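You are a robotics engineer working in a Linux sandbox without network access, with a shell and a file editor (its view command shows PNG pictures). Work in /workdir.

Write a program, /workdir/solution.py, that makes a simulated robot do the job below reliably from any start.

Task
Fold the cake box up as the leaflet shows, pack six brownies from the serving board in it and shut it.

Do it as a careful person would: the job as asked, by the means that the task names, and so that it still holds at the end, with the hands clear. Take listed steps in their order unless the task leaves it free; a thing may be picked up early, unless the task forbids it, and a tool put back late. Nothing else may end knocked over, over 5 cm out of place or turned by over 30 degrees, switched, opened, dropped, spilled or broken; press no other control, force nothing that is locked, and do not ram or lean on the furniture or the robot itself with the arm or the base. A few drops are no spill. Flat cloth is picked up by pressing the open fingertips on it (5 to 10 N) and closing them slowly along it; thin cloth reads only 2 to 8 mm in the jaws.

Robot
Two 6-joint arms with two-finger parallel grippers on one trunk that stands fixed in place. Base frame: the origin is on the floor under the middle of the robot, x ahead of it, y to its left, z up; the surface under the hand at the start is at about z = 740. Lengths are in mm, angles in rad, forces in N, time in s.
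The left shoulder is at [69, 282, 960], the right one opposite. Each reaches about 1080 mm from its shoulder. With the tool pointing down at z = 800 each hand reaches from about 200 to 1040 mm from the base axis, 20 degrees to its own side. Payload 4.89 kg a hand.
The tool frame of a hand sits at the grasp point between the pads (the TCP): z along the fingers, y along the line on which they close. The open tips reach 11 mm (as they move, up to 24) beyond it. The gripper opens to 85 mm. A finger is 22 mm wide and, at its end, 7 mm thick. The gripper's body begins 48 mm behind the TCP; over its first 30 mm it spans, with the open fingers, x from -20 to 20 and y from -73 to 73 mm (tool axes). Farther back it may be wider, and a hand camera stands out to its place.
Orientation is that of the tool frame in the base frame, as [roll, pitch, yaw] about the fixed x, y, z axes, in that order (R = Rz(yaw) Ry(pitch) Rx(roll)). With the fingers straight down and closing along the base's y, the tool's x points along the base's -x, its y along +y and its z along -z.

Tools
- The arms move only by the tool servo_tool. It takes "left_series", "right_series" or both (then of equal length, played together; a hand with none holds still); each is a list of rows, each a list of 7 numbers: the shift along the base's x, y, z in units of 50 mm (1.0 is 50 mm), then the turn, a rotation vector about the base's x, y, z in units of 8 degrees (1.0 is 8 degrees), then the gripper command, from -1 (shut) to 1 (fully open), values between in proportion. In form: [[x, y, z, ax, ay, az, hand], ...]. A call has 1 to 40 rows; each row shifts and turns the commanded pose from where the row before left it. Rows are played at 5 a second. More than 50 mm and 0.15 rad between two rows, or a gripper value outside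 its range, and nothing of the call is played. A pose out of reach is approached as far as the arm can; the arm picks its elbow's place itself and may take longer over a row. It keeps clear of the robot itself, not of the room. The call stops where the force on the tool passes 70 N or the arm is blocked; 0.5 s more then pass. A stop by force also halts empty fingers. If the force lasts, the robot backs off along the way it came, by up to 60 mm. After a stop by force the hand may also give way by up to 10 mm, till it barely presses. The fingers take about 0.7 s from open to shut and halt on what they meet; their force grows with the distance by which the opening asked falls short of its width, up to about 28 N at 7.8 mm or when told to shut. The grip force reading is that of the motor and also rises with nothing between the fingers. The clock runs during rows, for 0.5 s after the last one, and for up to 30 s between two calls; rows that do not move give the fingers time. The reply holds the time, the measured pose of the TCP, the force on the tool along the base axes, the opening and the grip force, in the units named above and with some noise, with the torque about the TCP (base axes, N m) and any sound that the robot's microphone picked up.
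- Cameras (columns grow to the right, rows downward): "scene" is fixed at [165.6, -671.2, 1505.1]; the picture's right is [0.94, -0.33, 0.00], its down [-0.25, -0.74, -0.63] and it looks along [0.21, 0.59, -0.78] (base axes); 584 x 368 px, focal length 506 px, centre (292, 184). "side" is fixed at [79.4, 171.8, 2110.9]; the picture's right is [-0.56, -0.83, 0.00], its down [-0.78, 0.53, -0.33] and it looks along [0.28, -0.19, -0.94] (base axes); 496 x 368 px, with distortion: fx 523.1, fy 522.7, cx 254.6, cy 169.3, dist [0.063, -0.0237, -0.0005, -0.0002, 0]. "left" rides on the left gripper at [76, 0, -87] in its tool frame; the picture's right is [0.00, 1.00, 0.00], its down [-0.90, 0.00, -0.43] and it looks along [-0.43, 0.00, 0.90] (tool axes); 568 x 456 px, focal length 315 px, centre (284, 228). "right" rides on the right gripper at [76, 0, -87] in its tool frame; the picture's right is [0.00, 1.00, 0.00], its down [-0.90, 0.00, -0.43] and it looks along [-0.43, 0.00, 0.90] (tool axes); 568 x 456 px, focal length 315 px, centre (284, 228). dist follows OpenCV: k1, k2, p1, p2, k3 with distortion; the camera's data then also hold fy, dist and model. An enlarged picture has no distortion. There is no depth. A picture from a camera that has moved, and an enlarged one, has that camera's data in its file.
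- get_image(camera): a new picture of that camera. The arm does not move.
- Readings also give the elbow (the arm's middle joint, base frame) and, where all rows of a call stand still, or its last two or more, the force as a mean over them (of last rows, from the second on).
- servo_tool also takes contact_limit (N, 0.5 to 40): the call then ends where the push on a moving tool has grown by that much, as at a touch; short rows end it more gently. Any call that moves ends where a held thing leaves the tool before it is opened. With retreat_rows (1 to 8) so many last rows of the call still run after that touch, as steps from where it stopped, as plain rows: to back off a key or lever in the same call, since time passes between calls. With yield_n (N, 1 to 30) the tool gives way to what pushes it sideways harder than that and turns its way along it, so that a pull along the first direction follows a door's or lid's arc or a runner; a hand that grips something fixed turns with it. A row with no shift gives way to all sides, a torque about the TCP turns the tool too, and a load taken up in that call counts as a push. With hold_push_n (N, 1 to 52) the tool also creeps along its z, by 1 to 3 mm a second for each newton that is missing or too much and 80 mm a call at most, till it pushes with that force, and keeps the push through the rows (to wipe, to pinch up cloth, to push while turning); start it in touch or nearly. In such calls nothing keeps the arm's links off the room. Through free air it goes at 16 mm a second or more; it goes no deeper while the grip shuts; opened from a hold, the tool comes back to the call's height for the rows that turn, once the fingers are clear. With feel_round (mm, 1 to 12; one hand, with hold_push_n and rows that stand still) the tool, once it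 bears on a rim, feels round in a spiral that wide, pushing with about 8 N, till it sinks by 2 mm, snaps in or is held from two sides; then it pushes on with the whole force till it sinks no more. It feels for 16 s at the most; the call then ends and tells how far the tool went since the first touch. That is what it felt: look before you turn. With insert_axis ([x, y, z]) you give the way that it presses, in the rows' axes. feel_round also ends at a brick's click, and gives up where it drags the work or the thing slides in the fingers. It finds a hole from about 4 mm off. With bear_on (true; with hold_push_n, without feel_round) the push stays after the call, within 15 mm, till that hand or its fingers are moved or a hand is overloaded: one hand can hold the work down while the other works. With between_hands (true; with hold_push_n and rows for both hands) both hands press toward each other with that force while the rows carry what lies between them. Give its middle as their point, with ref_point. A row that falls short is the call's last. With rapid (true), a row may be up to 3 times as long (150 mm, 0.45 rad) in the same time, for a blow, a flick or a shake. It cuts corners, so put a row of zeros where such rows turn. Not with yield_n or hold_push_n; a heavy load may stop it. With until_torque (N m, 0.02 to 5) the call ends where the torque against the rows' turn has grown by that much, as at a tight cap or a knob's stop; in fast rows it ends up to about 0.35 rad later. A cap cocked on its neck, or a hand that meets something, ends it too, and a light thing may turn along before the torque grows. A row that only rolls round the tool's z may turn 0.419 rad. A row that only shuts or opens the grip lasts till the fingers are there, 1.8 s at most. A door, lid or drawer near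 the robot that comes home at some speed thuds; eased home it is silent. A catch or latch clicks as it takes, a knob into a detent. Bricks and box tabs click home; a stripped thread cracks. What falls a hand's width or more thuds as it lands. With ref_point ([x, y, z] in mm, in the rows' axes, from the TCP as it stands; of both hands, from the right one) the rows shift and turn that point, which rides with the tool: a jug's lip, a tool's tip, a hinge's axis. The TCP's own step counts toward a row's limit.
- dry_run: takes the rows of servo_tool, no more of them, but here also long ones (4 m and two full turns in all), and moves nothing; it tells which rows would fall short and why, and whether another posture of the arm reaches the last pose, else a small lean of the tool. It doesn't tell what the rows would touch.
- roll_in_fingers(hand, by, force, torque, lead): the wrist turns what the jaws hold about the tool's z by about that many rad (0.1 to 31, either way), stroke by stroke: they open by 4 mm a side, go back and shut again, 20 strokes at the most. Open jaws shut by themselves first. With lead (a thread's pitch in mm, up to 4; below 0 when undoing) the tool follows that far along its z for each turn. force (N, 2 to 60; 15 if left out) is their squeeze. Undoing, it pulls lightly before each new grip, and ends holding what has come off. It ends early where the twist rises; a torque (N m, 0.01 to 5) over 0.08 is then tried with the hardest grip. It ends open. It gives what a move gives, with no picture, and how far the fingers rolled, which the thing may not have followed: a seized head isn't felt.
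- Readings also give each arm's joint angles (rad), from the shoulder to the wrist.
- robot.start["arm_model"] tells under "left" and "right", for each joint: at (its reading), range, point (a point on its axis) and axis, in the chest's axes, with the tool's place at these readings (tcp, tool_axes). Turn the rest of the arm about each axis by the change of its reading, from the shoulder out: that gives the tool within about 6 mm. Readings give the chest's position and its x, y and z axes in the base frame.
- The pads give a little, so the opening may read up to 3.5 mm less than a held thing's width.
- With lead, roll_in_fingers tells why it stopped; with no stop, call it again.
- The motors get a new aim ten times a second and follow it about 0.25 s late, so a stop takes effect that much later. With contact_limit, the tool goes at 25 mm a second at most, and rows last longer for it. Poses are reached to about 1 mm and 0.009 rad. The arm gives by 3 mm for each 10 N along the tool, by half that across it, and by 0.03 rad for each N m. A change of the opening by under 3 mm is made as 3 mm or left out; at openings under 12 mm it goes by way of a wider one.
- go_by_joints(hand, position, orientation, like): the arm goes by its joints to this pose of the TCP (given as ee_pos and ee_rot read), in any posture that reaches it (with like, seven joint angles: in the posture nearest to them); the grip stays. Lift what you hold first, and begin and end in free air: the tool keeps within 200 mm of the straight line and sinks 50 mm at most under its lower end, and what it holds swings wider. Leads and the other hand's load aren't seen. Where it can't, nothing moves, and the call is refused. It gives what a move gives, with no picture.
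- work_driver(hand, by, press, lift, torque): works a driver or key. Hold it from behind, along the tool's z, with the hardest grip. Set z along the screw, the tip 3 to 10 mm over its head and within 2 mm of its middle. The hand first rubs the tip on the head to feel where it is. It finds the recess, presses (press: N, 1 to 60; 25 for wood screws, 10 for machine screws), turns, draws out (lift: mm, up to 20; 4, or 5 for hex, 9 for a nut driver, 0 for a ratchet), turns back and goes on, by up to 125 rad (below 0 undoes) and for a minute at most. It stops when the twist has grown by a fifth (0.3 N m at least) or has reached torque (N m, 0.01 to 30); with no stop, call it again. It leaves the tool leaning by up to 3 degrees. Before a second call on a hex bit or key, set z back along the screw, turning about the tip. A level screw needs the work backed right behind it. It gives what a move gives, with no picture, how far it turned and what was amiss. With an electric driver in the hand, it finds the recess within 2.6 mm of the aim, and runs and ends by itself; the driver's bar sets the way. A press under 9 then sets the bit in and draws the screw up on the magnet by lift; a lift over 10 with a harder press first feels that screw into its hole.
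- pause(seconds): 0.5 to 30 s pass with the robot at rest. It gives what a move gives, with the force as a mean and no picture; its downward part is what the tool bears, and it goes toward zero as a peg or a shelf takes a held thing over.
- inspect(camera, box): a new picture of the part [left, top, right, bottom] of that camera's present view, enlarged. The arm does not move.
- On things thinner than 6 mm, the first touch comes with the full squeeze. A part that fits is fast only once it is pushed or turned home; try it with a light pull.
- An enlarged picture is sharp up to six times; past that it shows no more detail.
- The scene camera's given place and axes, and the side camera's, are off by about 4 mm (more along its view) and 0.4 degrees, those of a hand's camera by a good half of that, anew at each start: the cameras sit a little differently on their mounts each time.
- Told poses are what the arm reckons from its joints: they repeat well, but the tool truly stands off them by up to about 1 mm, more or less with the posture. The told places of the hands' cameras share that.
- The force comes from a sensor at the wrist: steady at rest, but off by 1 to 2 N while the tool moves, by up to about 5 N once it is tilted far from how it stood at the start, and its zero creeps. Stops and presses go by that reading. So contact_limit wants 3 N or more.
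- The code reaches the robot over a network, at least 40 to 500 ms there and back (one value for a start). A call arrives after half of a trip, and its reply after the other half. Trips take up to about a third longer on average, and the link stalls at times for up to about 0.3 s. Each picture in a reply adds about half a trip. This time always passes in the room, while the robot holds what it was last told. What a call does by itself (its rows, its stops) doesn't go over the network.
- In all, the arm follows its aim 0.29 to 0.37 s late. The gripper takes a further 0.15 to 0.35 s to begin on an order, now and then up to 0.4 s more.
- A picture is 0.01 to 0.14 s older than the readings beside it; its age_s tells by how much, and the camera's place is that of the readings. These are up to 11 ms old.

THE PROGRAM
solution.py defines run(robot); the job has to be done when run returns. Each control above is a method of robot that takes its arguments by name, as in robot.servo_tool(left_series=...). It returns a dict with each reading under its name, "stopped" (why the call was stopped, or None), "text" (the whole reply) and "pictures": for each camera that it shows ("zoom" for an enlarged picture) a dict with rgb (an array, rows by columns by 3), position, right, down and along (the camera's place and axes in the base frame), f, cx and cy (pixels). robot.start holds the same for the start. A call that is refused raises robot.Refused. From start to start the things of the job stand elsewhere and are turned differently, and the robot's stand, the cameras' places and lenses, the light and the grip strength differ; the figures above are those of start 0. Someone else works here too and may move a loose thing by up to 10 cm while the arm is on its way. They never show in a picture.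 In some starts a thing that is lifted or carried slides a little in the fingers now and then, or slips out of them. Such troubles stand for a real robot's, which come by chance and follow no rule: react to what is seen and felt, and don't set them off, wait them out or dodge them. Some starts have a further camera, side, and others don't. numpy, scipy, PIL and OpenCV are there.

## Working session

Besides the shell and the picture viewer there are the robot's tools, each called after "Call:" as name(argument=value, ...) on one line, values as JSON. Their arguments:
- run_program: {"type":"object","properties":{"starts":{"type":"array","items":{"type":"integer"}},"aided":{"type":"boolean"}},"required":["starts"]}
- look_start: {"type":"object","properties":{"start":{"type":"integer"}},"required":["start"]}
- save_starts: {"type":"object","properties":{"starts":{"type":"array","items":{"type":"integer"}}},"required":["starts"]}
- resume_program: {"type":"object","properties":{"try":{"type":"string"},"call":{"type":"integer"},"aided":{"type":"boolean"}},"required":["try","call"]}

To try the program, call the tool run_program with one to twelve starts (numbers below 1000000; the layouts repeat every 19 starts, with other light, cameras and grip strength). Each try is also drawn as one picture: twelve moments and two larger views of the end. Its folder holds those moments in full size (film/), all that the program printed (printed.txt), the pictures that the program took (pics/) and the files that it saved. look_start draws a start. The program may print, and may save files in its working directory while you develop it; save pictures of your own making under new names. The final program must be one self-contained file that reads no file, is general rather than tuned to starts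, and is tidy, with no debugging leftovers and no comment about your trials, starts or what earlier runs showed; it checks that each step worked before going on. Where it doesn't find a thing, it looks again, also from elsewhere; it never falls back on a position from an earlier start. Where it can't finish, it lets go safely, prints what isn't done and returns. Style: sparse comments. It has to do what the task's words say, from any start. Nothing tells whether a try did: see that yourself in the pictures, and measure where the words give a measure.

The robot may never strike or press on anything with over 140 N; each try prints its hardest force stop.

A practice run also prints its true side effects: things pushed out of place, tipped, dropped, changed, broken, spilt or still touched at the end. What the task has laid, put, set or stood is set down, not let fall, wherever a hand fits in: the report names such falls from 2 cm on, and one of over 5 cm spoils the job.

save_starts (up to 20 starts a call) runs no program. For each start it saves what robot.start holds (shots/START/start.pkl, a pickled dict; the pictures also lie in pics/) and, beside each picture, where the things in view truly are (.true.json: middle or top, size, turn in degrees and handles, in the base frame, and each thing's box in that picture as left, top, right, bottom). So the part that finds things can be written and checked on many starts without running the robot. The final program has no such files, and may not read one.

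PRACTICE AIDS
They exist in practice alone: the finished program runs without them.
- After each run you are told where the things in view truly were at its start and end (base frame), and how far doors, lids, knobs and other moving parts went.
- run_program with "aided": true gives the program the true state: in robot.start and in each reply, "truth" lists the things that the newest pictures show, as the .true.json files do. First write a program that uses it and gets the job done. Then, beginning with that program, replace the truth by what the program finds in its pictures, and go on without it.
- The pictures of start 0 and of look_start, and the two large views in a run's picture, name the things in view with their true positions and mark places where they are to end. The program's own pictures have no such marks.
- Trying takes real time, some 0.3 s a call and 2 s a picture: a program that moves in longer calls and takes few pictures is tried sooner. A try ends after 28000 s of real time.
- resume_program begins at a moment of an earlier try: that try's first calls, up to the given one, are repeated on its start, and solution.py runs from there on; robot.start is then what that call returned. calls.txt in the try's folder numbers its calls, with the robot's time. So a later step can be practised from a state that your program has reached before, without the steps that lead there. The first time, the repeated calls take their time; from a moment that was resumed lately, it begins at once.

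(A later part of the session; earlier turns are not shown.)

```bash
cd /workdir; wc -l dev/p1.py dev/p2.py; cat dev/p1.py
```

```text
  492 dev/p1.py
  602 dev/p2.py
 1094 total
"""Fold the cake box as its leaflet shows, pack six brownies in it and shut it.

One hand holds the card down while the other folds. Card springs back, so each crease is
bent well past the angle at which it is to rest. Lengths are in mm, angles in degrees.
"""
import re
from contextlib import suppress

import cv2
import numpy as np
from scipy.optimize import least_squares
from scipy.spatial.transform import Rotation

TABLE = 740.0
NEAR, BACK, UP = np.eye(3)

# The blank in its own frame: x across, y toward the lid, z up from the table.
CARD = 3.0
SIDE_HINGE, SIDE_WIDTH = 81.3, 39.7
EAR_HINGE = 83.0
FRONT_HINGE, BACK_HINGE, WALL = -86.5, 86.6, 39.0
WING_HINGE, WING_WIDTH = 77.0, 31.5
LID_LENGTH, FLAP_WIDTH = 163.2, 30.2
FLAP_HINGE = BACK_HINGE + WALL + LID_LENGTH

BROWNIE, BROWNIE_HEIGHT = 38.0, 22.0
BOARD_LENGTH, BOARD_WIDTH, BOARD_HEIGHT = 440.0, 75.0, 8.0

# Half the breadth of a fingertip, measured across the line on which the fingers close.
FINGER = 11.0


class Stuck(Exception):
    """A step did not work out."""


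def sin(angle):
    return np.sin(np.radians(angle))


def cos(angle):
    return np.cos(np.radians(angle))


def polar(radius, angle):
    return radius * np.array([cos(angle), sin(angle)])


def bearing(vector):
    return np.degrees(np.arctan2(vector[1], vector[0]))


def wrap(angle, period=360):
    return (angle + period / 2) % period - period / 2


def unit(vector):
    return np.asarray(vector, float) / np.linalg.norm(vector)


def rotation(vector):
    return Rotation.from_rotvec(vector).as_matrix()


def tip_reach(opening):
    return np.interp(opening, [0, 20, 45, 65, 85], [23.7, 23.5, 21.5, 17.5, 11.0])


def tip_of(pose):
    return pose[0] + pose[1][:, 2] * tip_reach(pose[2])


def raised(pose, height):
    return pose[0] + UP * height, *pose[1:]


class Frame:
    """A frame on the table whose y points along `heading`; `side` = -1 mirrors its x."""

    def __init__(self, x, y, heading, side=1):
        self.origin, self.heading, self.side = np.array([x, y, TABLE]), heading, side
        self.axes = np.array([[side * sin(heading), cos(heading), 0],
                              [-side * cos(heading), sin(heading), 0], [0, 0, 1]])

    def shifted(self, dx, dy, turn=0):
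        return Frame(*self.to_base([dx, dy, 0])[:2], self.heading + turn, self.side)

    def to_base(self, points):
        return np.asarray(points, float) @ self.axes.T + self.origin

    def from_base(self, points):
        return (np.asarray(points, float) - self.origin) @ self.axes

    def patch(self, xs, ys, z):
        """A level grid of points in the base frame, with one row for each y."""
        return self.to_base(np.dstack([*np.meshgrid(xs, ys), np.full((len(ys), len(xs)), z)]))

    def pose(self, at, opening=0, lean=0, toward=BACK, camera=NEAR):
        """The hand with the middle of its fingertips at `at`, leaning to the side `toward`."""
        z = self.axes @ (-unit(toward) * sin(lean) - UP * cos(lean))
        y = unit(np.cross(z, self.axes @ camera))
        return self.to_base(at) - z * tip_reach(opening), np.c_[np.cross(y, z), y, z], opening

    def jaws(self, one, other):
        """The hand with the inner corners of its fingertips at two points (y, z)."""
        front, back = sorted((np.array(one, float), np.array(other, float)), key=lambda p: p[0])
        return self.pose([0, *(front + back) / 2], np.linalg.norm(back - front), -bearing(back - front))


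# ---------------------------------------------------------------- arms


class Arm:
    """Kinematics and rough shape of one arm."""

    JOINTS = [0, 1, 3, 4, 5, 6]

    def __init__(self, model, chest):
        self.zero, self.limits, self.points, self.axes = (
            np.array(model[key], float)[self.JOINTS] for key in ("at", "range", "point", "axis"))
        self.points += chest
        self.limits[2, 0] += 0.25  # short of a straight elbow
        self.axes /= np.linalg.norm(self.axes, axis=1, keepdims=True)
        self.tcp = np.add(model["tcp"], chest)
        self.tool = Rotation.from_matrix(np.transpose(model["tool_axes"])).as_matrix()

    def forward(self, joints):
        turned, shift, points, axes = np.eye(3), np.zeros(3), [], []
        for point, axis, turn in zip(self.points, self.axes,
                                     rotation(self.axes * (joints - self.zero)[:, None])):
            points.append(turned @ point + shift)
            axes.append(turned @ axis)
            shift, turned = shift + turned @ (point - turn @ point), turned @ turn
        return turned @ self.tcp + shift, turned @ self.tool, np.array(points), np.array(axes)

    def inverse(self, joints, pose):
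        """Joints for the pose, near the given ones, and their margin (rad; below 0: no reach)."""
        for _ in range(30):
            tcp, tool, points, axes = self.forward(joints)
            error = np.r_[pose[0] - tcp, 300 * Rotation.from_matrix(pose[1] @ tool.T).as_rotvec()]
            if np.linalg.norm(error) < 0.5:
                break
            jacobian = np.r_[np.cross(axes, tcp - points).T, 300 * axes.T]
            step = jacobian.T @ np.linalg.solve(jacobian @ jacobian.T + 25 * np.eye(6), error)
            joints = joints + step * min(1, 0.3 / np.abs(step).max())
        else:
            return joints, -1.0
        wrist_radius = np.linalg.norm((points[4] - points[0])[:2])
        return joints, min(*(joints - self.limits[:, 0]), *(self.limits[:, 1] - joints),
                           abs(np.sin(joints[4])), (wrist_radius - 160) / 150)

    def capsules(self, joints, opening):
        tcp, tool, points, axes = self.forward(joints)
        tip, y, spread = tip_reach(opening), opening / 2, opening / 85
        hand = [((0, 0, -80), (0, 0, -270), 42), ((40, 0, -120), (80, 0, -100), 25),
                ((-43, 0, -92), (-43, 0, -110), 22)]
        for s in (-1, 1):
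            hand += [((0, s * (y + 3), tip - 8), (0, s * (y + 5), tip - 42), 12),
                     ((0, s * (y + 5), tip - 45), (0, s * 20, -70), 19),
                     ((0, s * (y + 18), tip - 52), (0, s * (53 + 12 * spread), -62 - 22 * spread), 17)]
        out = axes[1] * np.sign(axes[1] @ (points[1] - points[0]))
        elbow = points[2] + out * ((points[1] - points[2]) @ out)
        down = axes[4] * np.sign(axes[4] @ (tcp - points[4]))
        links = [(points[4] - 15 * down, points[4] + 100 * down), (points[4], points[3] - 15 * out),
                 (points[3], points[2]), (points[2], elbow + 15 * out), (elbow, points[1])]
        return (np.r_[np.array([part[:2] for part in hand]) @ tool.T + tcp, links],
                np.r_[[part[2] for part in hand], 45, 45, 45, 62, 60])


def clearance(one, other):
    """The smallest gap between two sets of capsules."""
    u, v = np.diff(one[0], axis=1), np.diff(other[0], axis=1).transpose(1, 0, 2)
    w = one[0][:, None, 0] - other[0][None, :, 0]
    uu, vv, uv, uw, vw = ((a * b).sum(-1) for a, b in ((u, u), (v, v), (u, v), (u, w), (v, w)))
    s = np.clip((uv * vw - uw * vv) / np.maximum(uu * vv - uv * uv, 1e-6), 0, 1)
    t = np.clip((uv * s + vw) / vv, 0, 1)
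    s = np.clip((uv * t - uw) / uu, 0, 1)
    gap = np.linalg.norm(w + u * s[..., None] - v * t[..., None], axis=-1)
    return (gap - one[1][:, None] - other[1]).min()


class Hand:
    """One hand, moved through poses (TCP, tool axes, opening)."""

    def __init__(self, robot, name, readings):
        self.robot, self.name, self.readings = robot, name, readings
        self.arm = Arm(readings["arm_model"][name], readings["chest position"])
        self.aim = (*self.measured(), self.read("gripper_width").clip(0, 85))
        self.other, self.clicks, self.camera_error = None, 0, np.zeros(6)

    def read(self, key):
        return np.array(self.readings[f"{self.name}_{key}"], float)

    def measured(self):
        return self.read("ee_pos"), Rotation.from_euler("xyz", self.read("ee_rot")).as_matrix()

    def joints(self):
        return self.read("joint angles")[Arm.JOINTS]

    def tip(self):
        return tip_of((*self.measured(), self.aim[2]))

    def force(self):
        self.readings.update(self.robot.pause(seconds=0.6))
        return self.read("mean force")

    def view(self):
        picture = self.robot.get_image(camera=self.name)["pictures"][self.name]
        return View(picture, self.camera_error)

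    def offset(self, shift, opening=None):
        return self.aim[0] + shift, self.aim[1], self.aim[2] if opening is None else opening

    def path(self, poses, step):
        path = [self.aim]
        for tcp, tool, opening in poses:
            tcp0, tool0, opening0 = path[-1]
            turn = Rotation.from_matrix(tool @ tool0.T).as_rotvec()
            count = int(np.ceil(max(np.linalg.norm(tcp - tcp0) / step, np.linalg.norm(turn) / 0.13, 0.5)))
            path += [(tcp0 + k * (tcp - tcp0), rotation(k * turn) @ tool0, opening0 + k * (opening - opening0))
                     for k in np.arange(1, count + 1) / count]
        return path[1:]

    def postures(self, path):
        joints = self.joints()
        for pose in path:
            joints, margin = self.arm.inverse(joints, pose)
            yield margin, self.arm.capsules(joints, pose[2])

    def ease(self, poses, other=None):
        """How well the arm goes through the poses, with the other hand where it is or at `other`.

        Below 0 it meets a joint's limit or the other arm; at 1 it has room to spare.
        """
        *_, (limit, obstacle) = self.other.postures(self.other.path([other or self.other.aim], 60))
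        postures = list(self.postures(self.path(poses, 40)))
        if other:
            postures = postures[len(self.path(poses[:1], 40)) - 1:]
        return min(1, limit / 0.4 if other else 1,
                   *(min(margin / 0.4, clearance(shape, obstacle) / 20) for margin, shape in postures))

    def move(self, *poses, **options):
        if self.ease(poses) < 0:
            raise Stuck(f"the {self.name} arm has no room for a move")
        return self.play(*poses, **options)

    def play(self, *poses, step=40, rest=0, **options):
        """Go through the poses, `step` mm a row. Tells whether a touch ended the move."""
        path = self.path(poses, step)
        path += path[-1:] * rest
        while path:
            rows = [[*(b[0] - a[0]) / 50, *Rotation.from_matrix(b[1] @ a[1].T).as_rotvec(degrees=True) / 8,
                     np.clip(b[2] / 42.5 - 1, -1, 1)] for a, b in zip([self.aim] + path, path[:40])]
            reply = self.robot.servo_tool(**{self.name + "_series": np.array(rows).tolist()}, **options)
            self.readings.update(reply)
            self.clicks += "".join(re.findall(r"heard:.*", reply["text"])).count("click")
            if not reply["stopped"]:
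                self.aim, path = path[len(rows) - 1], path[len(rows):]
                continue
            row = re.search(r"row (\d+)", reply["stopped"])
            done = min(int(row[1]), len(rows)) if row else len(rows)
            self.aim = (*self.measured(), path[done - 1][2])
            if "left the tool" in reply["stopped"]:
                path = self.path(path[done:], max(step, 5))
            elif "contact_limit" in options:
                return True
            else:
                raise Stuck(f"the {self.name} hand was stopped: {reply['stopped']}")
        return False

    def touch(self, pose):
        return self.move(pose, step=1.5, contact_limit=3)

    def press(self, force):
        self.move(self.aim, rest=5, hold_push_n=force, bear_on=True, insert_axis=[0, 0, -1])
        self.aim = (*self.measured(), self.aim[2])

    def let_go(self, shift=(0, 0, 0), step=8):
        """End a press. Its aim lay deeper than the hand, so the aim is taken anew in free air."""
        self.move(self.offset(UP * 30), self.offset(UP * 36 + shift), step=step, rest=3)
        self.aim = (*self.measured(), self.aim[2])

    def withdraw(self):
        """Set down a brownie, if one is held, let go and rise."""
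        self.aim = (*self.measured(), self.aim[2])
        if BROWNIE - 3.5 < self.aim[2] < BROWNIE:
            self.play(self.offset(UP * (TABLE + 3 - self.tip()[2])), step=3, contact_limit=4)
        self.play(self.offset(0, min(85, self.aim[2] + 12)), rest=3)
        self.play(self.offset(UP * max(0, TABLE + 220 - self.tip()[2])), step=10)

    def travel(self, pose, height=70):
        """Go to a pose, round the other hand and with the fingertips at least `height` up on the way."""
        ends = [raised(end, max(0, TABLE + height - tip_of(end)[2])) for end in (self.aim, pose)]
        ways = [[*ends, pose]]
        if self.ease(ways[0]) < 0.6:
            away = unit(((ends[0][0] + ends[1][0]) / 2 - self.other.aim[0]) * (1, 1, 0))
            ways += [[ends[0], *((end[0] + shift, *end[1:]) for end in ends), ends[1], pose]
                     for shift in (away * 50, away * 100)]
        self.move(*max(ways, key=lambda way: self.ease(way) - len(way) / 50), rest=1)


# ---------------------------------------------------------------- vision


class View:
    """A picture and its camera; `error` shifts and turns the camera in its own axes."""

    def __init__(self, picture, error=np.zeros(6)):
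        self.picture = picture
        self.place(error)
        self.rgb = np.asarray(picture["rgb"], np.float32) + 2
        smooth = np.log(cv2.GaussianBlur(self.rgb, (0, 0), 1.0))
        self.hue, self.light = smooth[..., 2] - smooth[..., 0], smooth[..., 1]
        self.green = self.light - (smooth[..., 0] + smooth[..., 2]) / 2
        lit = self.light > np.percentile(self.light, 80) - 0.6
        hues = self.hue[lit]
        self.wood_hue = np.percentile(hues[hues < np.percentile(hues, 4) + 0.22], 40) + 0.02
        wood = lit & (self.hue < self.wood_hue + 0.08)
        self.wood_light, self.wood_green = np.median(self.light[wood]), np.median(self.green[wood])

    def place(self, error):
        told = np.transpose([self.picture[key] for key in ("right", "down", "along")])
        self.origin = self.picture["position"] + told @ error[:3]
        self.axes = told @ rotation(error[3:])

    def pixels(self, points):
        local = (points - self.origin) @ self.axes
        return (self.picture["f"] * local[..., :2] / np.maximum(local[..., 2:], 1)
                + [self.picture["cx"] - 0.5, self.picture["cy"] - 0.5])

    def points(self, pixels, z):
        """Where the pixels' rays meet the level z."""
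        flat = (pixels - np.array([self.picture["cx"] - 0.5, self.picture["cy"] - 0.5])) / self.picture["f"]
        rays = flat @ self.axes[:, :2].T + self.axes[:, 2]
        return self.origin + rays * ((z - self.origin[2]) / rays[..., 2])[..., None]

    def sample(self, image, points):
        pixels = self.pixels(points).astype(np.float32)
        return cv2.remap(image, pixels[..., 0], pixels[..., 1], cv2.INTER_LINEAR, borderValue=[np.nan] * 4)

    def card_map(self):
        """1 on card, whose hue lies between the wood's and white, 0 elsewhere, NaN where it is dark."""
        card = np.interp(self.hue - self.wood_hue, [0, 0.26, 0.33, 0.41], [0, 1, 1, 0])
        return np.where(self.light > self.wood_light - 0.7, card, np.nan).astype(np.float32)

    def brownie_map(self):
        """Where the picture is reddish brown, like a brownie's top."""
        return ((self.light < self.wood_light - 0.15) & (self.hue < self.wood_hue + 0.33)
                & (self.green < self.wood_green - 0.065))


def outline(*corners, z=CARD, sides=(1, -1)):
    """Points and outward normals along a line that has the card on its left, and its mirror image."""
    rows = []
    for a, b in zip(np.array(corners, float), np.array(corners[1:], float)):
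        along, length = unit(b - a), np.linalg.norm(b - a)
        for t in np.arange(2 + (length - 4) % 4 / 2, length - 1.9, 4):
            x, y = a + along * t
            rows += [(s * x, y, z, s * along[1], -along[0], 0) for s in sides]
    return np.array(rows)


def side_outline(s):
    return outline((84.7, -133.5), (109, -133.5), (119.5, -113.5), (119.5, -83), (121, -83), (121, 83),
                   (119.5, 83), (119.5, 108), (109, 128), (84.7, 128), sides=[s])


def wing_outline(s):
    return outline((85, 133.1), (93, 139.6), (101, 149.6), (108.5, 163.6), (108.5, 270), (77, 282), sides=[s])


FRONT = outline((0, -169.5), (28, -169.5), (31, -172.5), (59, -172.5), (62, -169.5), (76.5, -169.5),
                (79.5, -132.3))
FRONT_WALL = outline((83.5, -125.5), (83.5, -96))
SLOTS = np.r_[outline((27, -77.3), (63.5, -77.3)), outline((63.5, -81.7), (27, -81.7))]
BACK_WALL = outline((83, 96), (83, 125.6))
FLAP = outline((72, 288.8), (61, 319), (0, 319))
LID = np.r_[wing_outline(1), wing_outline(-1), FLAP]
BLANK = np.r_[FRONT, side_outline(1), side_outline(-1), LID]
RIM = outline((0, -88), (80.9, -88), (80.9, 80), z=41.5)


def search(views, edges, frame, radius, turns):
    """The frame, within `radius` of the given one, in which level edges match the pictures best."""
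    cell, middle = 4.0, edges[:, :3].mean(0)
    arm = int(np.linalg.norm(edges[:, :3] - middle, axis=1).max() / cell) + 5
    half = int(radius / cell) + arm
    centre = frame.to_base(middle)
    grid = centre + cell * np.dstack([*np.mgrid[-half:half + 1, -half:half + 1], np.zeros((2 * half + 1,) * 2)])
    maps = np.array([view.sample(view.card_map(), grid) for view in views]) - 0.5
    card = (np.nansum(maps, 0) / np.maximum(np.isfinite(maps).sum(0), 1)).astype(np.float32)
    best = (-1, frame)
    for turn in turns:
        axes = frame.shifted(0, 0, turn).axes
        kernel = np.zeros((2 * arm + 1,) * 2, np.float32)
        for out in (-11, -5, 5, 11):
            cells = np.rint((edges[:, :3] + out * edges[:, 3:] - middle) @ axes.T / cell).astype(int) + arm
            np.add.at(kernel, (cells[:, 0], cells[:, 1]), -np.sign(out) / (2 * len(edges)))
        score = cv2.filter2D(card, -1, kernel)[arm:-arm, arm:-arm]
        if score.max() > best[0]:
            found = grid[arm:-arm, arm:-arm][np.unravel_index(score.argmax(), score.shape)] - axes @ middle
            best = (score.max(), Frame(*found[:2], frame.heading + turn, frame.side))
    return best


def find_edges(view, frame, edges, reach):
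    """Which edge points show a step from card to wood within `reach`, and at which pixels."""
    offsets = np.arange(-reach - 2, reach + 2.1, 0.5)
    points, normals = frame.to_base(edges[:, :3]), edges[:, 3:] @ frame.axes.T
    lines = points[:, None] + normals[:, None] * offsets[:, None]
    rgb = np.mean([view.sample(view.rgb, lines + t * np.cross(UP, normals)[:, None])
                   for t in (-1.5, -0.5, 0.5, 1.5)], 0)
    red = rgb[..., 0]
    pale = (rgb[..., 2] * np.exp(-view.wood_hue) - red) / 0.33
    inside = sum(pale[:, k:k - 8] for k in range(4)) / 4
    outside = sum(pale[:, k + 5:pale.shape[1] + k - 3] for k in range(4)) / 4
    level = red[:, 1:-7]
    plausible = ((inside > 0.55 * level) & (inside < 1.6 * level) & (outside < 0.5 * level)
                 & (red[:, 7:-1] > 0.25 * level) & (level > 0.55 * np.exp(view.wood_light)))
    step = np.nan_to_num(inside - outside)
    peak = np.where(plausible, step, 0).argmax(1).clip(1, step.shape[1] - 2)
    rows = np.arange(len(edges))
    before, top, after = (step[rows, peak + k] for k in (-1, 0, 1))
    found = plausible[rows, peak] & (top > 0.45 * level[rows, peak]) & (top >= np.maximum(before, after))
    at = offsets[peak + 4] + 0.25 * (after - before) / np.maximum(2 * top - before - after, 1e-3)
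    return found, view.pixels(points + normals * at[:, None])[found]


def fit(views, frame, edges, calibrate=False):
    """Refine a frame on the edges in the views of one camera, with that camera's error if asked.

    Returns the frame, the error and which edge points were seen in their place.
    """
    error = np.zeros(6 if calibrate else 0)
    spread = np.array([100, 100, 100, 3, 3, 8, 0.005, 0.005, 0.005])[:3 + len(error)]

    def misfit(values, matches, slack):
        moved, gaps = frame.shifted(*values[:3]), []
        for view, (found, pixels) in zip(views, matches):
            if calibrate:
                view.place(values[3:])
            seen = moved.from_base(view.points(pixels, TABLE + edges[found, 2]))
            gaps.extend(((seen - edges[found, :3]) * edges[found, 3:]).sum(1))
        return np.r_[slack * np.arctan(np.divide(gaps, slack)), 2 * values / spread]

    for reach in (14, 10, 6, 3):
        matches = [find_edges(view, frame, edges, reach) for view in views]
        values = least_squares(misfit, np.r_[0, 0, 0, error], args=(matches, reach / 2), x_scale="jac").x
        misfit(values, matches, 1)
        frame, error = frame.shifted(*values[:3]), values[3:]
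    return frame, error, np.any([find_edges(view, frame, edges, 2)[0] for view in views], 0)


def firmness(edges, seen):
    """How many of the seen edge points' worth fix a frame in its worst direction."""
    points, normals = edges[seen, :3] - edges[:, :3].mean(0), edges[seen, 3:]
    rows = np.c_[normals[:, :2], np.cross(points, normals)[:, 2] / 60]
    return np.linalg.eigvalsh(rows.T @ rows)[0]


def brownie_corners(x, y, z, heading):
    """The centres of a brownie's rounded corners."""
    half = BROWNIE / 2 - 3
    return Frame(x, y, heading).to_base([(a, b, z + c) for a in (-half, half) for b in (-half, half)
                                         for c in (3, BROWNIE_HEIGHT - 3)])


def find_brownies(view, floor):
    """Frames of the brownies in a view, fitted to their outlines; `floor` gives the level under a point."""
    tops = view.brownie_map()
    mask = (tops | (view.light < view.wood_light - 1.45)).astype(np.uint8)
    for operation in (cv2.MORPH_CLOSE, cv2.MORPH_OPEN):
        mask = cv2.morphologyEx(mask, operation, np.ones((3, 3)))
    count, labels = cv2.connectedComponents(mask)
    directions, found = polar(1, np.arange(0, 360, 10)), []
    for label in np.flatnonzero(np.bincount(labels[tops], minlength=count)[1:] > 30) + 1:
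        pixels = np.argwhere(labels == label)[:, ::-1].astype(float)
        middle = view.points(pixels.mean(0), TABLE + 15)
        scale = (middle - view.origin) @ view.axes[:, 2] / view.picture["f"]
        if not (scale > 0 and 0.5 < len(pixels) * (scale / BROWNIE) ** 2 < 3):
            continue
        z, extent = floor(middle), (pixels @ directions).max(0)

        def misfit(values):
            corners = view.pixels(brownie_corners(*values[:2], z, values[2]))
            return (extent - (corners @ directions).max(0)) * scale - values[3]

        best = min((least_squares(misfit, [*middle[:2], turn, 0], loss="soft_l1") for turn in (0, 30, 60)),
                   key=lambda result: result.cost)
        if best.fun.std() < 0.8 + scale / 2 and abs(best.x[3] - 2) < 1.5 + scale:
            found.append(Frame(*best.x[:3]))
    return found
```

```bash
cd /workdir; sed -n 1,420p dev/p2.py
```

```text
# ---------------------------------------------------------------- the job


class FrontPlane:
    """Poses of the hand by points (u, z), where u is measured out from the front wall's hinge."""

    def __init__(self, box, x=0):
        self.frame = box.shifted(x, FRONT_HINGE)

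    def pose(self, u, z, lean=0, opening=0):
        return self.frame.pose([0, -u, z], opening, lean)

    def at_crease(self, wall, lean, off, opening=0):
        """The fingertips `off` short of the crease at the top of the wall, which stands at the angle `wall`."""
        return self.pose(*polar(WALL, wall) + (0, CARD / 2) + polar(off, 90 + lean), lean, opening)

    def astride(self, inner, outer):
        return self.frame.jaws(*((-u, z) for u, z in (inner, outer)))

    def from_outside(self, outer, opening=84, slant=130):
        return self.astride(outer + polar(opening, slant), outer)

    def from_inside(self, lean, opening):
        """The outer finger leaning over the top of the upright wall."""
        outer = (0, 41) + polar(26, lean - 90)
        return self.astride(outer - polar(opening, lean), outer)


class Job:
    """`front` is the hand at the box's front end, `rear` the one at its lid."""

    SPOTS = [(x, y) for y in (-29, 31) for x in (46, 0, -46)]

    def __init__(self, robot):
        self.robot, readings = robot, dict(robot.start)
        self.hands = [Hand(robot, name, readings) for name in ("left", "right")]
        self.hands[0].other, self.hands[1].other = self.hands[::-1]
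        self.front = self.rear = self.box = self.board = None
        self.headroom = 70

    # Looking

    def scene(self):
        return View(self.robot.get_image(camera="scene")["pictures"]["scene"])

    def rest_pose(self, hand):
        """High up and near the hand's shoulder, swung out from the box."""
        shoulder = hand.arm.points[0]
        heading = bearing(self.box.origin - shoulder) + 35 * np.sign(shoulder[1])
        return self.box.pose([*self.box.from_base(shoulder + [*polar(400, heading), 0])[:2], 300])

    def step_aside(self, hand):
        hand.travel(self.rest_pose(hand), self.headroom)

    def look(self, hand, y, x=-5, height=210, turn=0):
        """A view of a place from above, or aslant where the arm is too short for that."""
        toward = unit([*self.box.from_base(hand.arm.points[0])[:2] - (x, y), 0])
        poses = [self.box.pose([x, y, height] + toward * height * sin(lean), 0, lean, toward, [*polar(1, turn), 0])
                 for lean in (0, 8, 16, 24, 32)]
        hand.travel(max(poses, key=lambda pose: hand.ease([pose])), self.headroom)
        return hand.view()

    def locate(self, hand, edges, y):
        """Find the box anew by some of its edges. Returns the view in which it was found."""
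        for x, height in ((-5, 210), (-45, 280), (35, 280)):
            view = self.look(hand, y, x, height)
            frame, _, seen = fit([view], self.box, edges)
            if firmness(edges, seen) < 8:
                frame = search([view, self.scene()], edges, self.box, 130, range(-45, 46, 3))[1]
                frame, _, seen = fit([view], frame, edges)
            if firmness(edges, seen) >= 8:
                self.box = frame
                return view
        raise Stuck("the box is not to be seen")

    def lies_flat(self, view, edges):
        return find_edges(view, self.box, edges, 2)[0].mean() > 0.4

    def survey(self):
        ahead = Frame(600, 0, 90)
        for x, turn in ((-170, 0), (-110, 40), (-110, -40)):
            for hand, y in zip(self.hands, (190, -190)):
                hand.travel(ahead.pose([x, y, 370], camera=[*polar(-1, turn), 0]), 300)
            views = [self.scene()] + [hand.view() for hand in self.hands]
            score, blank = search(views, BLANK, ahead, 420, range(0, 360, 3))
            brownies = [found.origin for view in views for found in find_brownies(view, lambda _: BOARD_HEIGHT)
                        if np.linalg.norm(found.origin - blank.origin) < 500]
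            if score > 0.45 and len(brownies) > 2:
                break
        else:
            raise Stuck("the blank and the brownies are not to be seen")
        side = -np.sign(blank.from_base(np.median(brownies, 0))[0])
        self.box = Frame(*blank.origin[:2], blank.heading, side)
        self.front, self.rear = self.hands if side > 0 else self.hands[::-1]

        views = []
        for hand in self.hands:
            hand.travel(self.rest_pose(hand), 300)
        for hand, y in ((self.rear, 110), (self.front, 30)):
            self.step_aside(hand.other)
            views += self.calibrate(hand, y)
        self.find_board(views)

    def calibrate(self, hand, y):
        """Find how the hand's camera really sits, from views of the blank with the wrist turned."""
        for _ in range(3):
            views = [self.locate(hand, BLANK, y)]
            views += [self.look(hand, y, turn=turn) for turn in (45, -45)]
            frame, error, _ = fit(views, self.box, BLANK, calibrate=True)
            if sum(firmness(BLANK, find_edges(view, frame, BLANK, 2)[0]) >= 8 for view in views) >= 2:
                self.box, hand.camera_error = frame, error
                return views
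        raise Stuck("the views of the blank do not agree")

    def find_board(self, views):
        """The frame of the row of brownies."""
        places = []
        for extra in (None, (-90, -60), (-90, 80), (-20, 0)):
            if extra:
                views = [self.look(self.front, extra[1], extra[0], 280)]
            for view in views:
                for found in find_brownies(view, lambda _: BOARD_HEIGHT):
                    if all(np.linalg.norm(found.origin - place) > 30 for place in places):
                        places.append(found.origin)
            lines = [Frame(*a[:2], bearing(b - a)) for a in places for b in places if a is not b]
            row = max(([p for p in places if abs(line.from_base(p)[0]) < 15] for line in lines), key=len, default=[])
            if len(row) >= 6:
                break
        if len(row) < 4:
            raise Stuck("the serving board is not to be seen")
        middle = np.mean(row, 0)
        heading = bearing(np.linalg.svd(row - middle)[2][0])
        self.board = Frame(*middle[:2], self.box.heading + wrap(heading - self.box.heading, 180), self.box.side)

    # Holding and bending

    def holding(self, x, y, toward, lean=33, level=CARD):
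        """The closed fingers on the card, leaning out of the other hand's way."""
        return self.box.pose([x, y, level], 0, lean, toward, np.cross(toward, UP) * np.sign(toward[1]))

    def hold(self, hand, pose, force):
        hand.travel(raised(pose, 55))
        if hand.move(raised(pose, 9), step=5, contact_limit=5) or not hand.touch(raised(pose, -6)):
            hand.let_go()
            return False
        hand.press(force)
        return True

    def hold_and_locate(self, hand, edges, x, y, toward, force):
        """Pin the box down, then have the other hand see where it lies."""
        for _ in range(3):
            self.step_aside(hand.other)
            before, held = self.box, self.hold(hand, self.holding(x, y, toward), force)
            self.locate(hand.other, edges, -70 if hand is self.rear else 130)
            if held and np.linalg.norm(self.box.to_base([x, y, 0]) - before.to_base([x, y, 0])) < 12:
                return
            hand.let_go()
        raise Stuck("the box could not be held down")

    def beside(self, hinge, out, camera=NEAR, level=0):
        """Poses by (r, z) that put the narrow side of the closed fingers at r out from a hinge."""
        return lambda r, z: self.box.pose(hinge + out * (r + FINGER) + UP * (z + level), camera=camera)

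    def camera_side(self, hand, *places):
        """The side, front or back, on which the camera suits the arm better when the hand is turned across."""
        return max((BACK, -BACK), key=lambda camera: hand.ease([self.box.pose(p, camera=camera) for p in places]))

    def fold_panel(self, hand, hinge, out, width, tail, times=1, camera=NEAR):
        """Raise a flat panel by friction on its edge, then bend it on through the points of `tail`."""
        at = self.beside(hinge, out, camera)
        hand.travel(at(width + 6, 5))
        idle = hand.force()
        on_table = hand.touch(at(width + 6, -5))
        if on_table:
            at = self.beside(hinge, out, camera, hand.tip()[2] - TABLE)
        low = 0.3 if on_table else -5
        # The first stroke slips off, but leaves the edge high enough for the second.
        hand.move(at(width + 6, low), at(width, low), at(width - 10, low - 0.3),
                  *(at(width * cos(a) - 11, width * sin(a)) for a in (6, 12, 18, 24)),
                  at(width + 6, 0.45 * width), at(width + 6, 0.6), step=3.5)
        hand.move(at(width + 1, 0.5), at(width - 7, 0), *self.arc(at, width, range(12, 61, 6)),
                  at(0, 0.68 * width), step=3)
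        risen = (hand.force() - idle) @ self.box.axes @ out > 2
        for _ in range(times if risen else 0):
            hand.move(*(at(*point) for point in tail), step=4, rest=2)
            hand.move(*(at(*point) for point in tail[::-1]), at(14, 0.7 * width), step=8)
        hand.move(at(25, 0.75 * width), at(25, 70), step=10)
        return risen

    @staticmethod
    def arc(at, width, angles):
        return [at(width * cos(a) - 7 * min(1, (90 - a) / 50), width * (sin(a) - 0.1) - 1.5) for a in angles]

    # The steps

    def fold_side(self, s):
        edges = np.r_[FRONT, SLOTS, LID, BACK_WALL, side_outline(-1)]

        def roles(end):
            """The working hand, the middle of the hinge for it, and the place and lean of the other hand."""
            return (self.rear if end > 0 else self.front, NEAR * SIDE_HINGE * s + BACK * 15 * end,
                    (-42 * s, -30 * end, -BACK * 0.9 * end - NEAR * 0.3 * s))

        def ease(hand, hinge, hold):
            at = self.beside(hinge, NEAR * s)
            return hand.ease([at(SIDE_WIDTH + 6, 70), at(SIDE_WIDTH + 6, 0), at(-28, 10)], self.holding(*hold))

        hand, hinge, hold = max(map(roles, (-1, 1)), key=lambda plan: ease(*plan))
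        self.hold_and_locate(hand.other, edges, *hold, 50)
        for _ in range(3):
            risen = self.fold_panel(hand, hinge, NEAR * s, SIDE_WIDTH,
                                    [(-10, 27), (-21, 26), (-27, 19), (-28, 10)], 4)
            view = self.locate(hand, edges, -70 if hand is self.front else 130)
            if risen and not self.lies_flat(view, side_outline(s)):
                hand.other.let_go()
                return
        raise Stuck("a side did not come up")

    def work_place(self):
        """A place beside the board, with room for a finger between, where both arms work at ease."""
        front, rear = self.front, self.rear

        def ease(box):
            corners = [box.pose([x, -105, z]) for x, z in ((135, 70), (135, 10), (-135, 10))]
            return min(0.55, front.ease([*corners, FrontPlane(box).from_outside((60, 8))], self.rest_pose(rear)),
                       rear.ease([box.pose([-135, 105, 70]), box.pose([0, 335, 0]),
                                  *(box.pose([0, 312, z], 0, 35) for z in (40, 150))], self.rest_pose(front)))

        reach = (-10, -190) if self.box.side > 0 else (0, -50)
        return max((self.board.shifted(BOARD_WIDTH / 2 + 36 + SIDE_HINGE + SIDE_WIDTH, y)
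                    for y in np.linspace(*reach, 10)), key=ease)

    def slide_blank(self):
        """Take the blank by its raised side and draw it to the work place."""
        goal, grip = self.work_place(), [SIDE_HINGE, 0, 16]
        edges = np.r_[FRONT, SLOTS, LID, side_outline(-1)]
        hand, camera = max(((hand, camera) for hand in self.hands for camera in (-BACK, BACK)), key=lambda plan: plan[0].ease(
            [frame.pose(grip, camera=plan[1]) for frame in (self.box, goal)], self.rest_pose(plan[0].other)))
        self.step_aside(hand.other)
        for _ in range(4):
            self.locate(hand, edges, 30)
            turn, shift = wrap(goal.heading - self.box.heading), goal.origin - self.box.origin
            if abs(turn) < 2 and np.linalg.norm(shift) < 6:
                return
            frames = [self.box]
            for k in np.linspace(0, 1, 9):
                frame = Frame(*(self.box.origin + k * shift)[:2], self.box.heading + k * turn, goal.side)
                gap = self.board.from_base(frame.to_base(BLANK[:, :3]))[:, 0].min() - BOARD_WIDTH / 2
                origin = frame.origin + self.board.axes[:, 0] * max(0, 15 - gap)
                frames.append(Frame(*origin[:2], frame.heading, goal.side))
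            hand.travel(self.box.pose([SIDE_HINGE + 3, 0, 60], 40, camera=camera))
            if not hand.move(self.box.pose(np.add(grip, NEAR * 3), 40, camera=camera), step=5, contact_limit=5):
                hand.move(self.box.pose(grip, camera=camera), step=1, rest=4)
                hand.move(*(frame.pose(grip, camera=camera) for frame in frames), step=8, rest=2)
                hand.move(hand.offset(0, 24), rest=3)
                self.box = goal
            hand.move(hand.offset(UP * 50), step=15)
        raise Stuck("the blank could not be drawn clear of the board")

    def fold_sides(self):
        self.fold_side(1)
        self.slide_blank()
        self.fold_side(-1)

    def fold_ear(self, hand, s, end):
        """Sweep a finger round the ear's hinge, rising so that the ear's tip does not drag on the floor."""
        way = [(135, 92, 12), (125, 104, 12)]
        for a in (*range(-10, 160, 20), 160):
            along, across = polar(28, a + 90), polar(1, a)
            way.append((*EAR_HINGE + along + (1.5 + np.abs(across) @ [FINGER, 8]) * across,
                        np.interp(a, (30, 110), (12, 18))))
        way = [self.box.pose([s * x, end * y, z]) for x, y, z in way]
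        hand.travel(way[0])
        if not hand.move(*way, step=6, contact_limit=10):
            hand.move(*way[:-6:-1], step=10)
        hand.move(hand.offset(self.box.axes @ [0, 4 * end, 52]), step=10)
        if end < 0:
            # The ear has drawn its side outward; the side has to stand upright for the front wall.
            at = self.beside(NEAR * SIDE_HINGE * s - BACK * 50, NEAR * s)
            hand.travel(at(24, 27))
            hand.move(at(-2, 27), at(15, 27), at(15, 70), step=6)

    def ear_is_in(self, view, s, end):
        """The ear's fluted top edge shows along the end of the tray."""
        ears = [self.box.shifted(s * SIDE_HINGE, end * EAR_HINGE, turn * s * end * self.box.side)
                for turn in (-15, -9, -3, 3)]
        lines = np.vstack([ear.patch(-s * np.arange(6, 37), np.arange(-6, 7), 40) for ear in ears])
        light = np.log(view.sample(view.rgb, lines).sum(2))
        return np.median(np.abs(light[:, 6:] + light[:, :-6] - 2 * light[:, 3:-3]), 1).max() > 0.22

    def fold_ears(self):
        for hand, end, edges, wall, y, force in ((self.rear, 1, LID, BACK_WALL, -45, 25),
                                                 (self.front, -1, np.r_[FRONT, SLOTS], FRONT_WALL, 50, 40)):
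            self.hold_and_locate(hand.other, edges, 0, y, -BACK * end, force)
            out = (-end, end)
            for _ in range(3):
                for s in out:
                    self.fold_ear(hand, s, end)
                view = self.locate(hand, np.r_[edges, wall], 130 if end > 0 else -70)
                out = [s for s in out if not self.ear_is_in(view, s, end)]
                if not out:
                    break
            else:
                raise Stuck("an ear did not turn in")
            if hand is self.rear:
                self.front.let_go()

    def lift_front_edge(self):
        """Stroke the inner wall's edge upward, till it stays high enough for a finger to pass under it."""
        hand = self.front
        camera = self.camera_side(hand, [0, -190, 0], [0, -150, 30])
        at = self.beside(BACK * FRONT_HINGE, -BACK, camera)
        hand.travel(at(90, 5))
        if hand.touch(at(90, -5)):
            at = self.beside(BACK * FRONT_HINGE, -BACK, camera, hand.tip()[2] - TABLE)
        hand.move(at(90, 0.3), at(76, 0), *(at(*polar(76 - 0.15 * a, a)) for a in range(5, 41, 5)),
                  at(92, 48), at(90, 1), step=4)
        hand.move(at(83, 1), at(80, 4), at(76, 14), at(70, 24), at(66, 28), step=4, rest=1)
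        hand.move(at(90, 26), at(95, 70), step=8)

    def crease_front(self):
        """Bend the crease at the wall's top far over, with the jaws as a splint on the crease next to it."""
        hand = self.front
        for _ in range(3):
            self.lift_front_edge()
            plane = max((FrontPlane(self.box, x) for x in (0, 40, -40)), key=lambda plane: min(
                0.6, hand.ease([plane.from_outside((88, 8)), plane.at_crease(3, 38, 4)])))
            hand.move(plane.from_outside((88, 50)), plane.from_outside((88, 8)), rest=2)
            if not hand.move(*map(plane.from_outside, ((50, 8), (41, 12), (32, 15))), step=4, contact_limit=16):
                hand.move(plane.from_outside((30, 21), 40), plane.from_outside((30, 25), 20), step=1.5, rest=2)
                hand.move(plane.at_crease(40, -50, -1, 8), plane.at_crease(40, -50, -1), step=1, rest=4)
                if hand.read("gripper_width") > 1.5:
                    break
            hand.move(plane.from_outside((88, 25)), plane.from_outside((88, 50)), step=8)
        else:
            raise Stuck("the front wall did not come up")
        hand.move(*(plane.at_crease(40, lean, -1) for lean in range(-45, 1, 5)),
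                  *(plane.at_crease(wall, 0, 0) for wall in (30, 20, 10, 3)), step=3)
        hand.move(*(plane.at_crease(3, lean, lean / 10) for lean in range(2, 39, 4)), rest=2)
        hand.move(*(plane.at_crease(wall, 32 - wall / 4, 5) for wall in range(10, 61, 10)),
                  plane.at_crease(45, 10, 5), step=4)
        hand.move(hand.offset(0, 50), rest=3)
        hand.move(plane.pose(25, 100, 0, 64), step=15)

    def roll_front(self):
        """One finger raises the front wall, the other rolls the inner wall over the ears till its tabs click in."""
        hand, plane = self.front, FrontPlane(self.box)
        self.crease_front()
        hand.clicks = 0
        for attempt in range(3):
            hand.move(plane.from_outside((85, 60), 84, 145), rest=3)
            hand.move(*map(plane.from_outside, ((48, 9), (30, 11), (18, 19), (1, 27))),
                      plane.from_outside((0, 33), 84, 124), step=5, rest=2)
            # The second finger passes over the inner wall's edge and bears on its face.
            hand.move(plane.from_outside((0, 33), 42, 124), step=3, rest=3)
            for inner, z in (((-22, 55), 31), ((-24, 44), 27), ((-25, 33), 22), ((-25, 22), 19)):
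                hand.move(plane.astride(inner, (0, z)), step=3, rest=3)
            # Closing aslant lifts the tabs over the floor; they spring into their slots as the jaws open.
            lean = 19 + 3 * attempt
            hand.move(plane.from_inside(8, 31), step=1, rest=3)
            for opening in (30, 25, 20, 15, 10):
                hand.move(plane.from_inside(lean, opening), step=1, rest=3)
            hand.move(plane.from_inside(lean, 24), plane.pose(-3.5, 19, 0, 30), step=1, rest=3)
            hand.move(plane.pose(-3.5, 70, 0, 30), step=15)
            hand.move(plane.pose(-5, 70), rest=4)
            hand.move(plane.pose(-5, 30), step=3, contact_limit=20)
            hand.move(plane.pose(-5, 90), step=15)
            if hand.clicks >= 2:
                self.rear.let_go()
                return
        raise Stuck("the tabs did not click into their slots")

    def fold_back_wall(self):
        """Hold the back wall down and tip the tray up against it."""
        hand = self.front
        self.hold_and_locate(self.rear, RIM, 0, 110, BACK, 30)

        def place(angle, gap=-4):
            y, z = (BACK_HINGE, 1.5) + polar(174.6 + gap, 180 - angle) + polar(24, 90 - angle)
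            return [0, y - FINGER, z]

        camera = self.camera_side(hand, *map(place, (0, 45, 90)))

        def at(*where):
            return self.box.pose(place(*where), camera=camera)

        hand.travel(at(0, 12))
        idle = hand.force()
        hand.move(*map(at, range(0, 91, 5)), step=8)
        bent = np.linalg.norm(hand.force() - idle) > 2
        hand.move(*map(at, range(80, 39, -10)), at(40, 25), step=8)
        hand.move(self.box.pose([0, -60, 220], camera=camera))
        self.rear.let_go(step=2)
        self.rear.move(self.rear.offset(UP * 10), step=2)
        self.rear.move(self.rear.offset(self.box.axes @ [0, 60, 120]), step=15)
        self.headroom = 170
        if not bent:
            raise Stuck("the back wall was not folded")

    def fold_lid(self):
        """Press the lid back on the table, which tips the tray up, and fold its wings and flap."""
        front, rear = self.front, self.rear

        def on_lid(angle):
            return self.box.pose([0, *(BACK_HINGE, 7) + polar(78, angle)], 0, 33, -BACK)

        self.step_aside(rear)
        front.move(self.box.pose([0, 100, 160], 0, 33, -BACK), on_lid(50))
        front.move(*map(on_lid, (35, 25, 15, 5)), step=5)
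        if not front.touch(front.offset(UP * -17)):
            raise Stuck("the lid could not be held down")
        front.press(50)
        wing = [(-8, 21), (-17, 20), (-23, 15), (-26, 9), (-28, -1)]
        panels = [(wing_outline(s), NEAR * WING_HINGE * s + BACK * 220, NEAR * s, WING_WIDTH, wing) for s in (-1, 1)]
        panels.append((FLAP, BACK * FLAP_HINGE, BACK, FLAP_WIDTH, [(-4, 20)]))
        self.locate(rear, LID, 290)
        for edges, hinge, out, width, tail in panels:
            camera = self.camera_side(rear, hinge + out * 50, hinge) if edges is FLAP else NEAR
```

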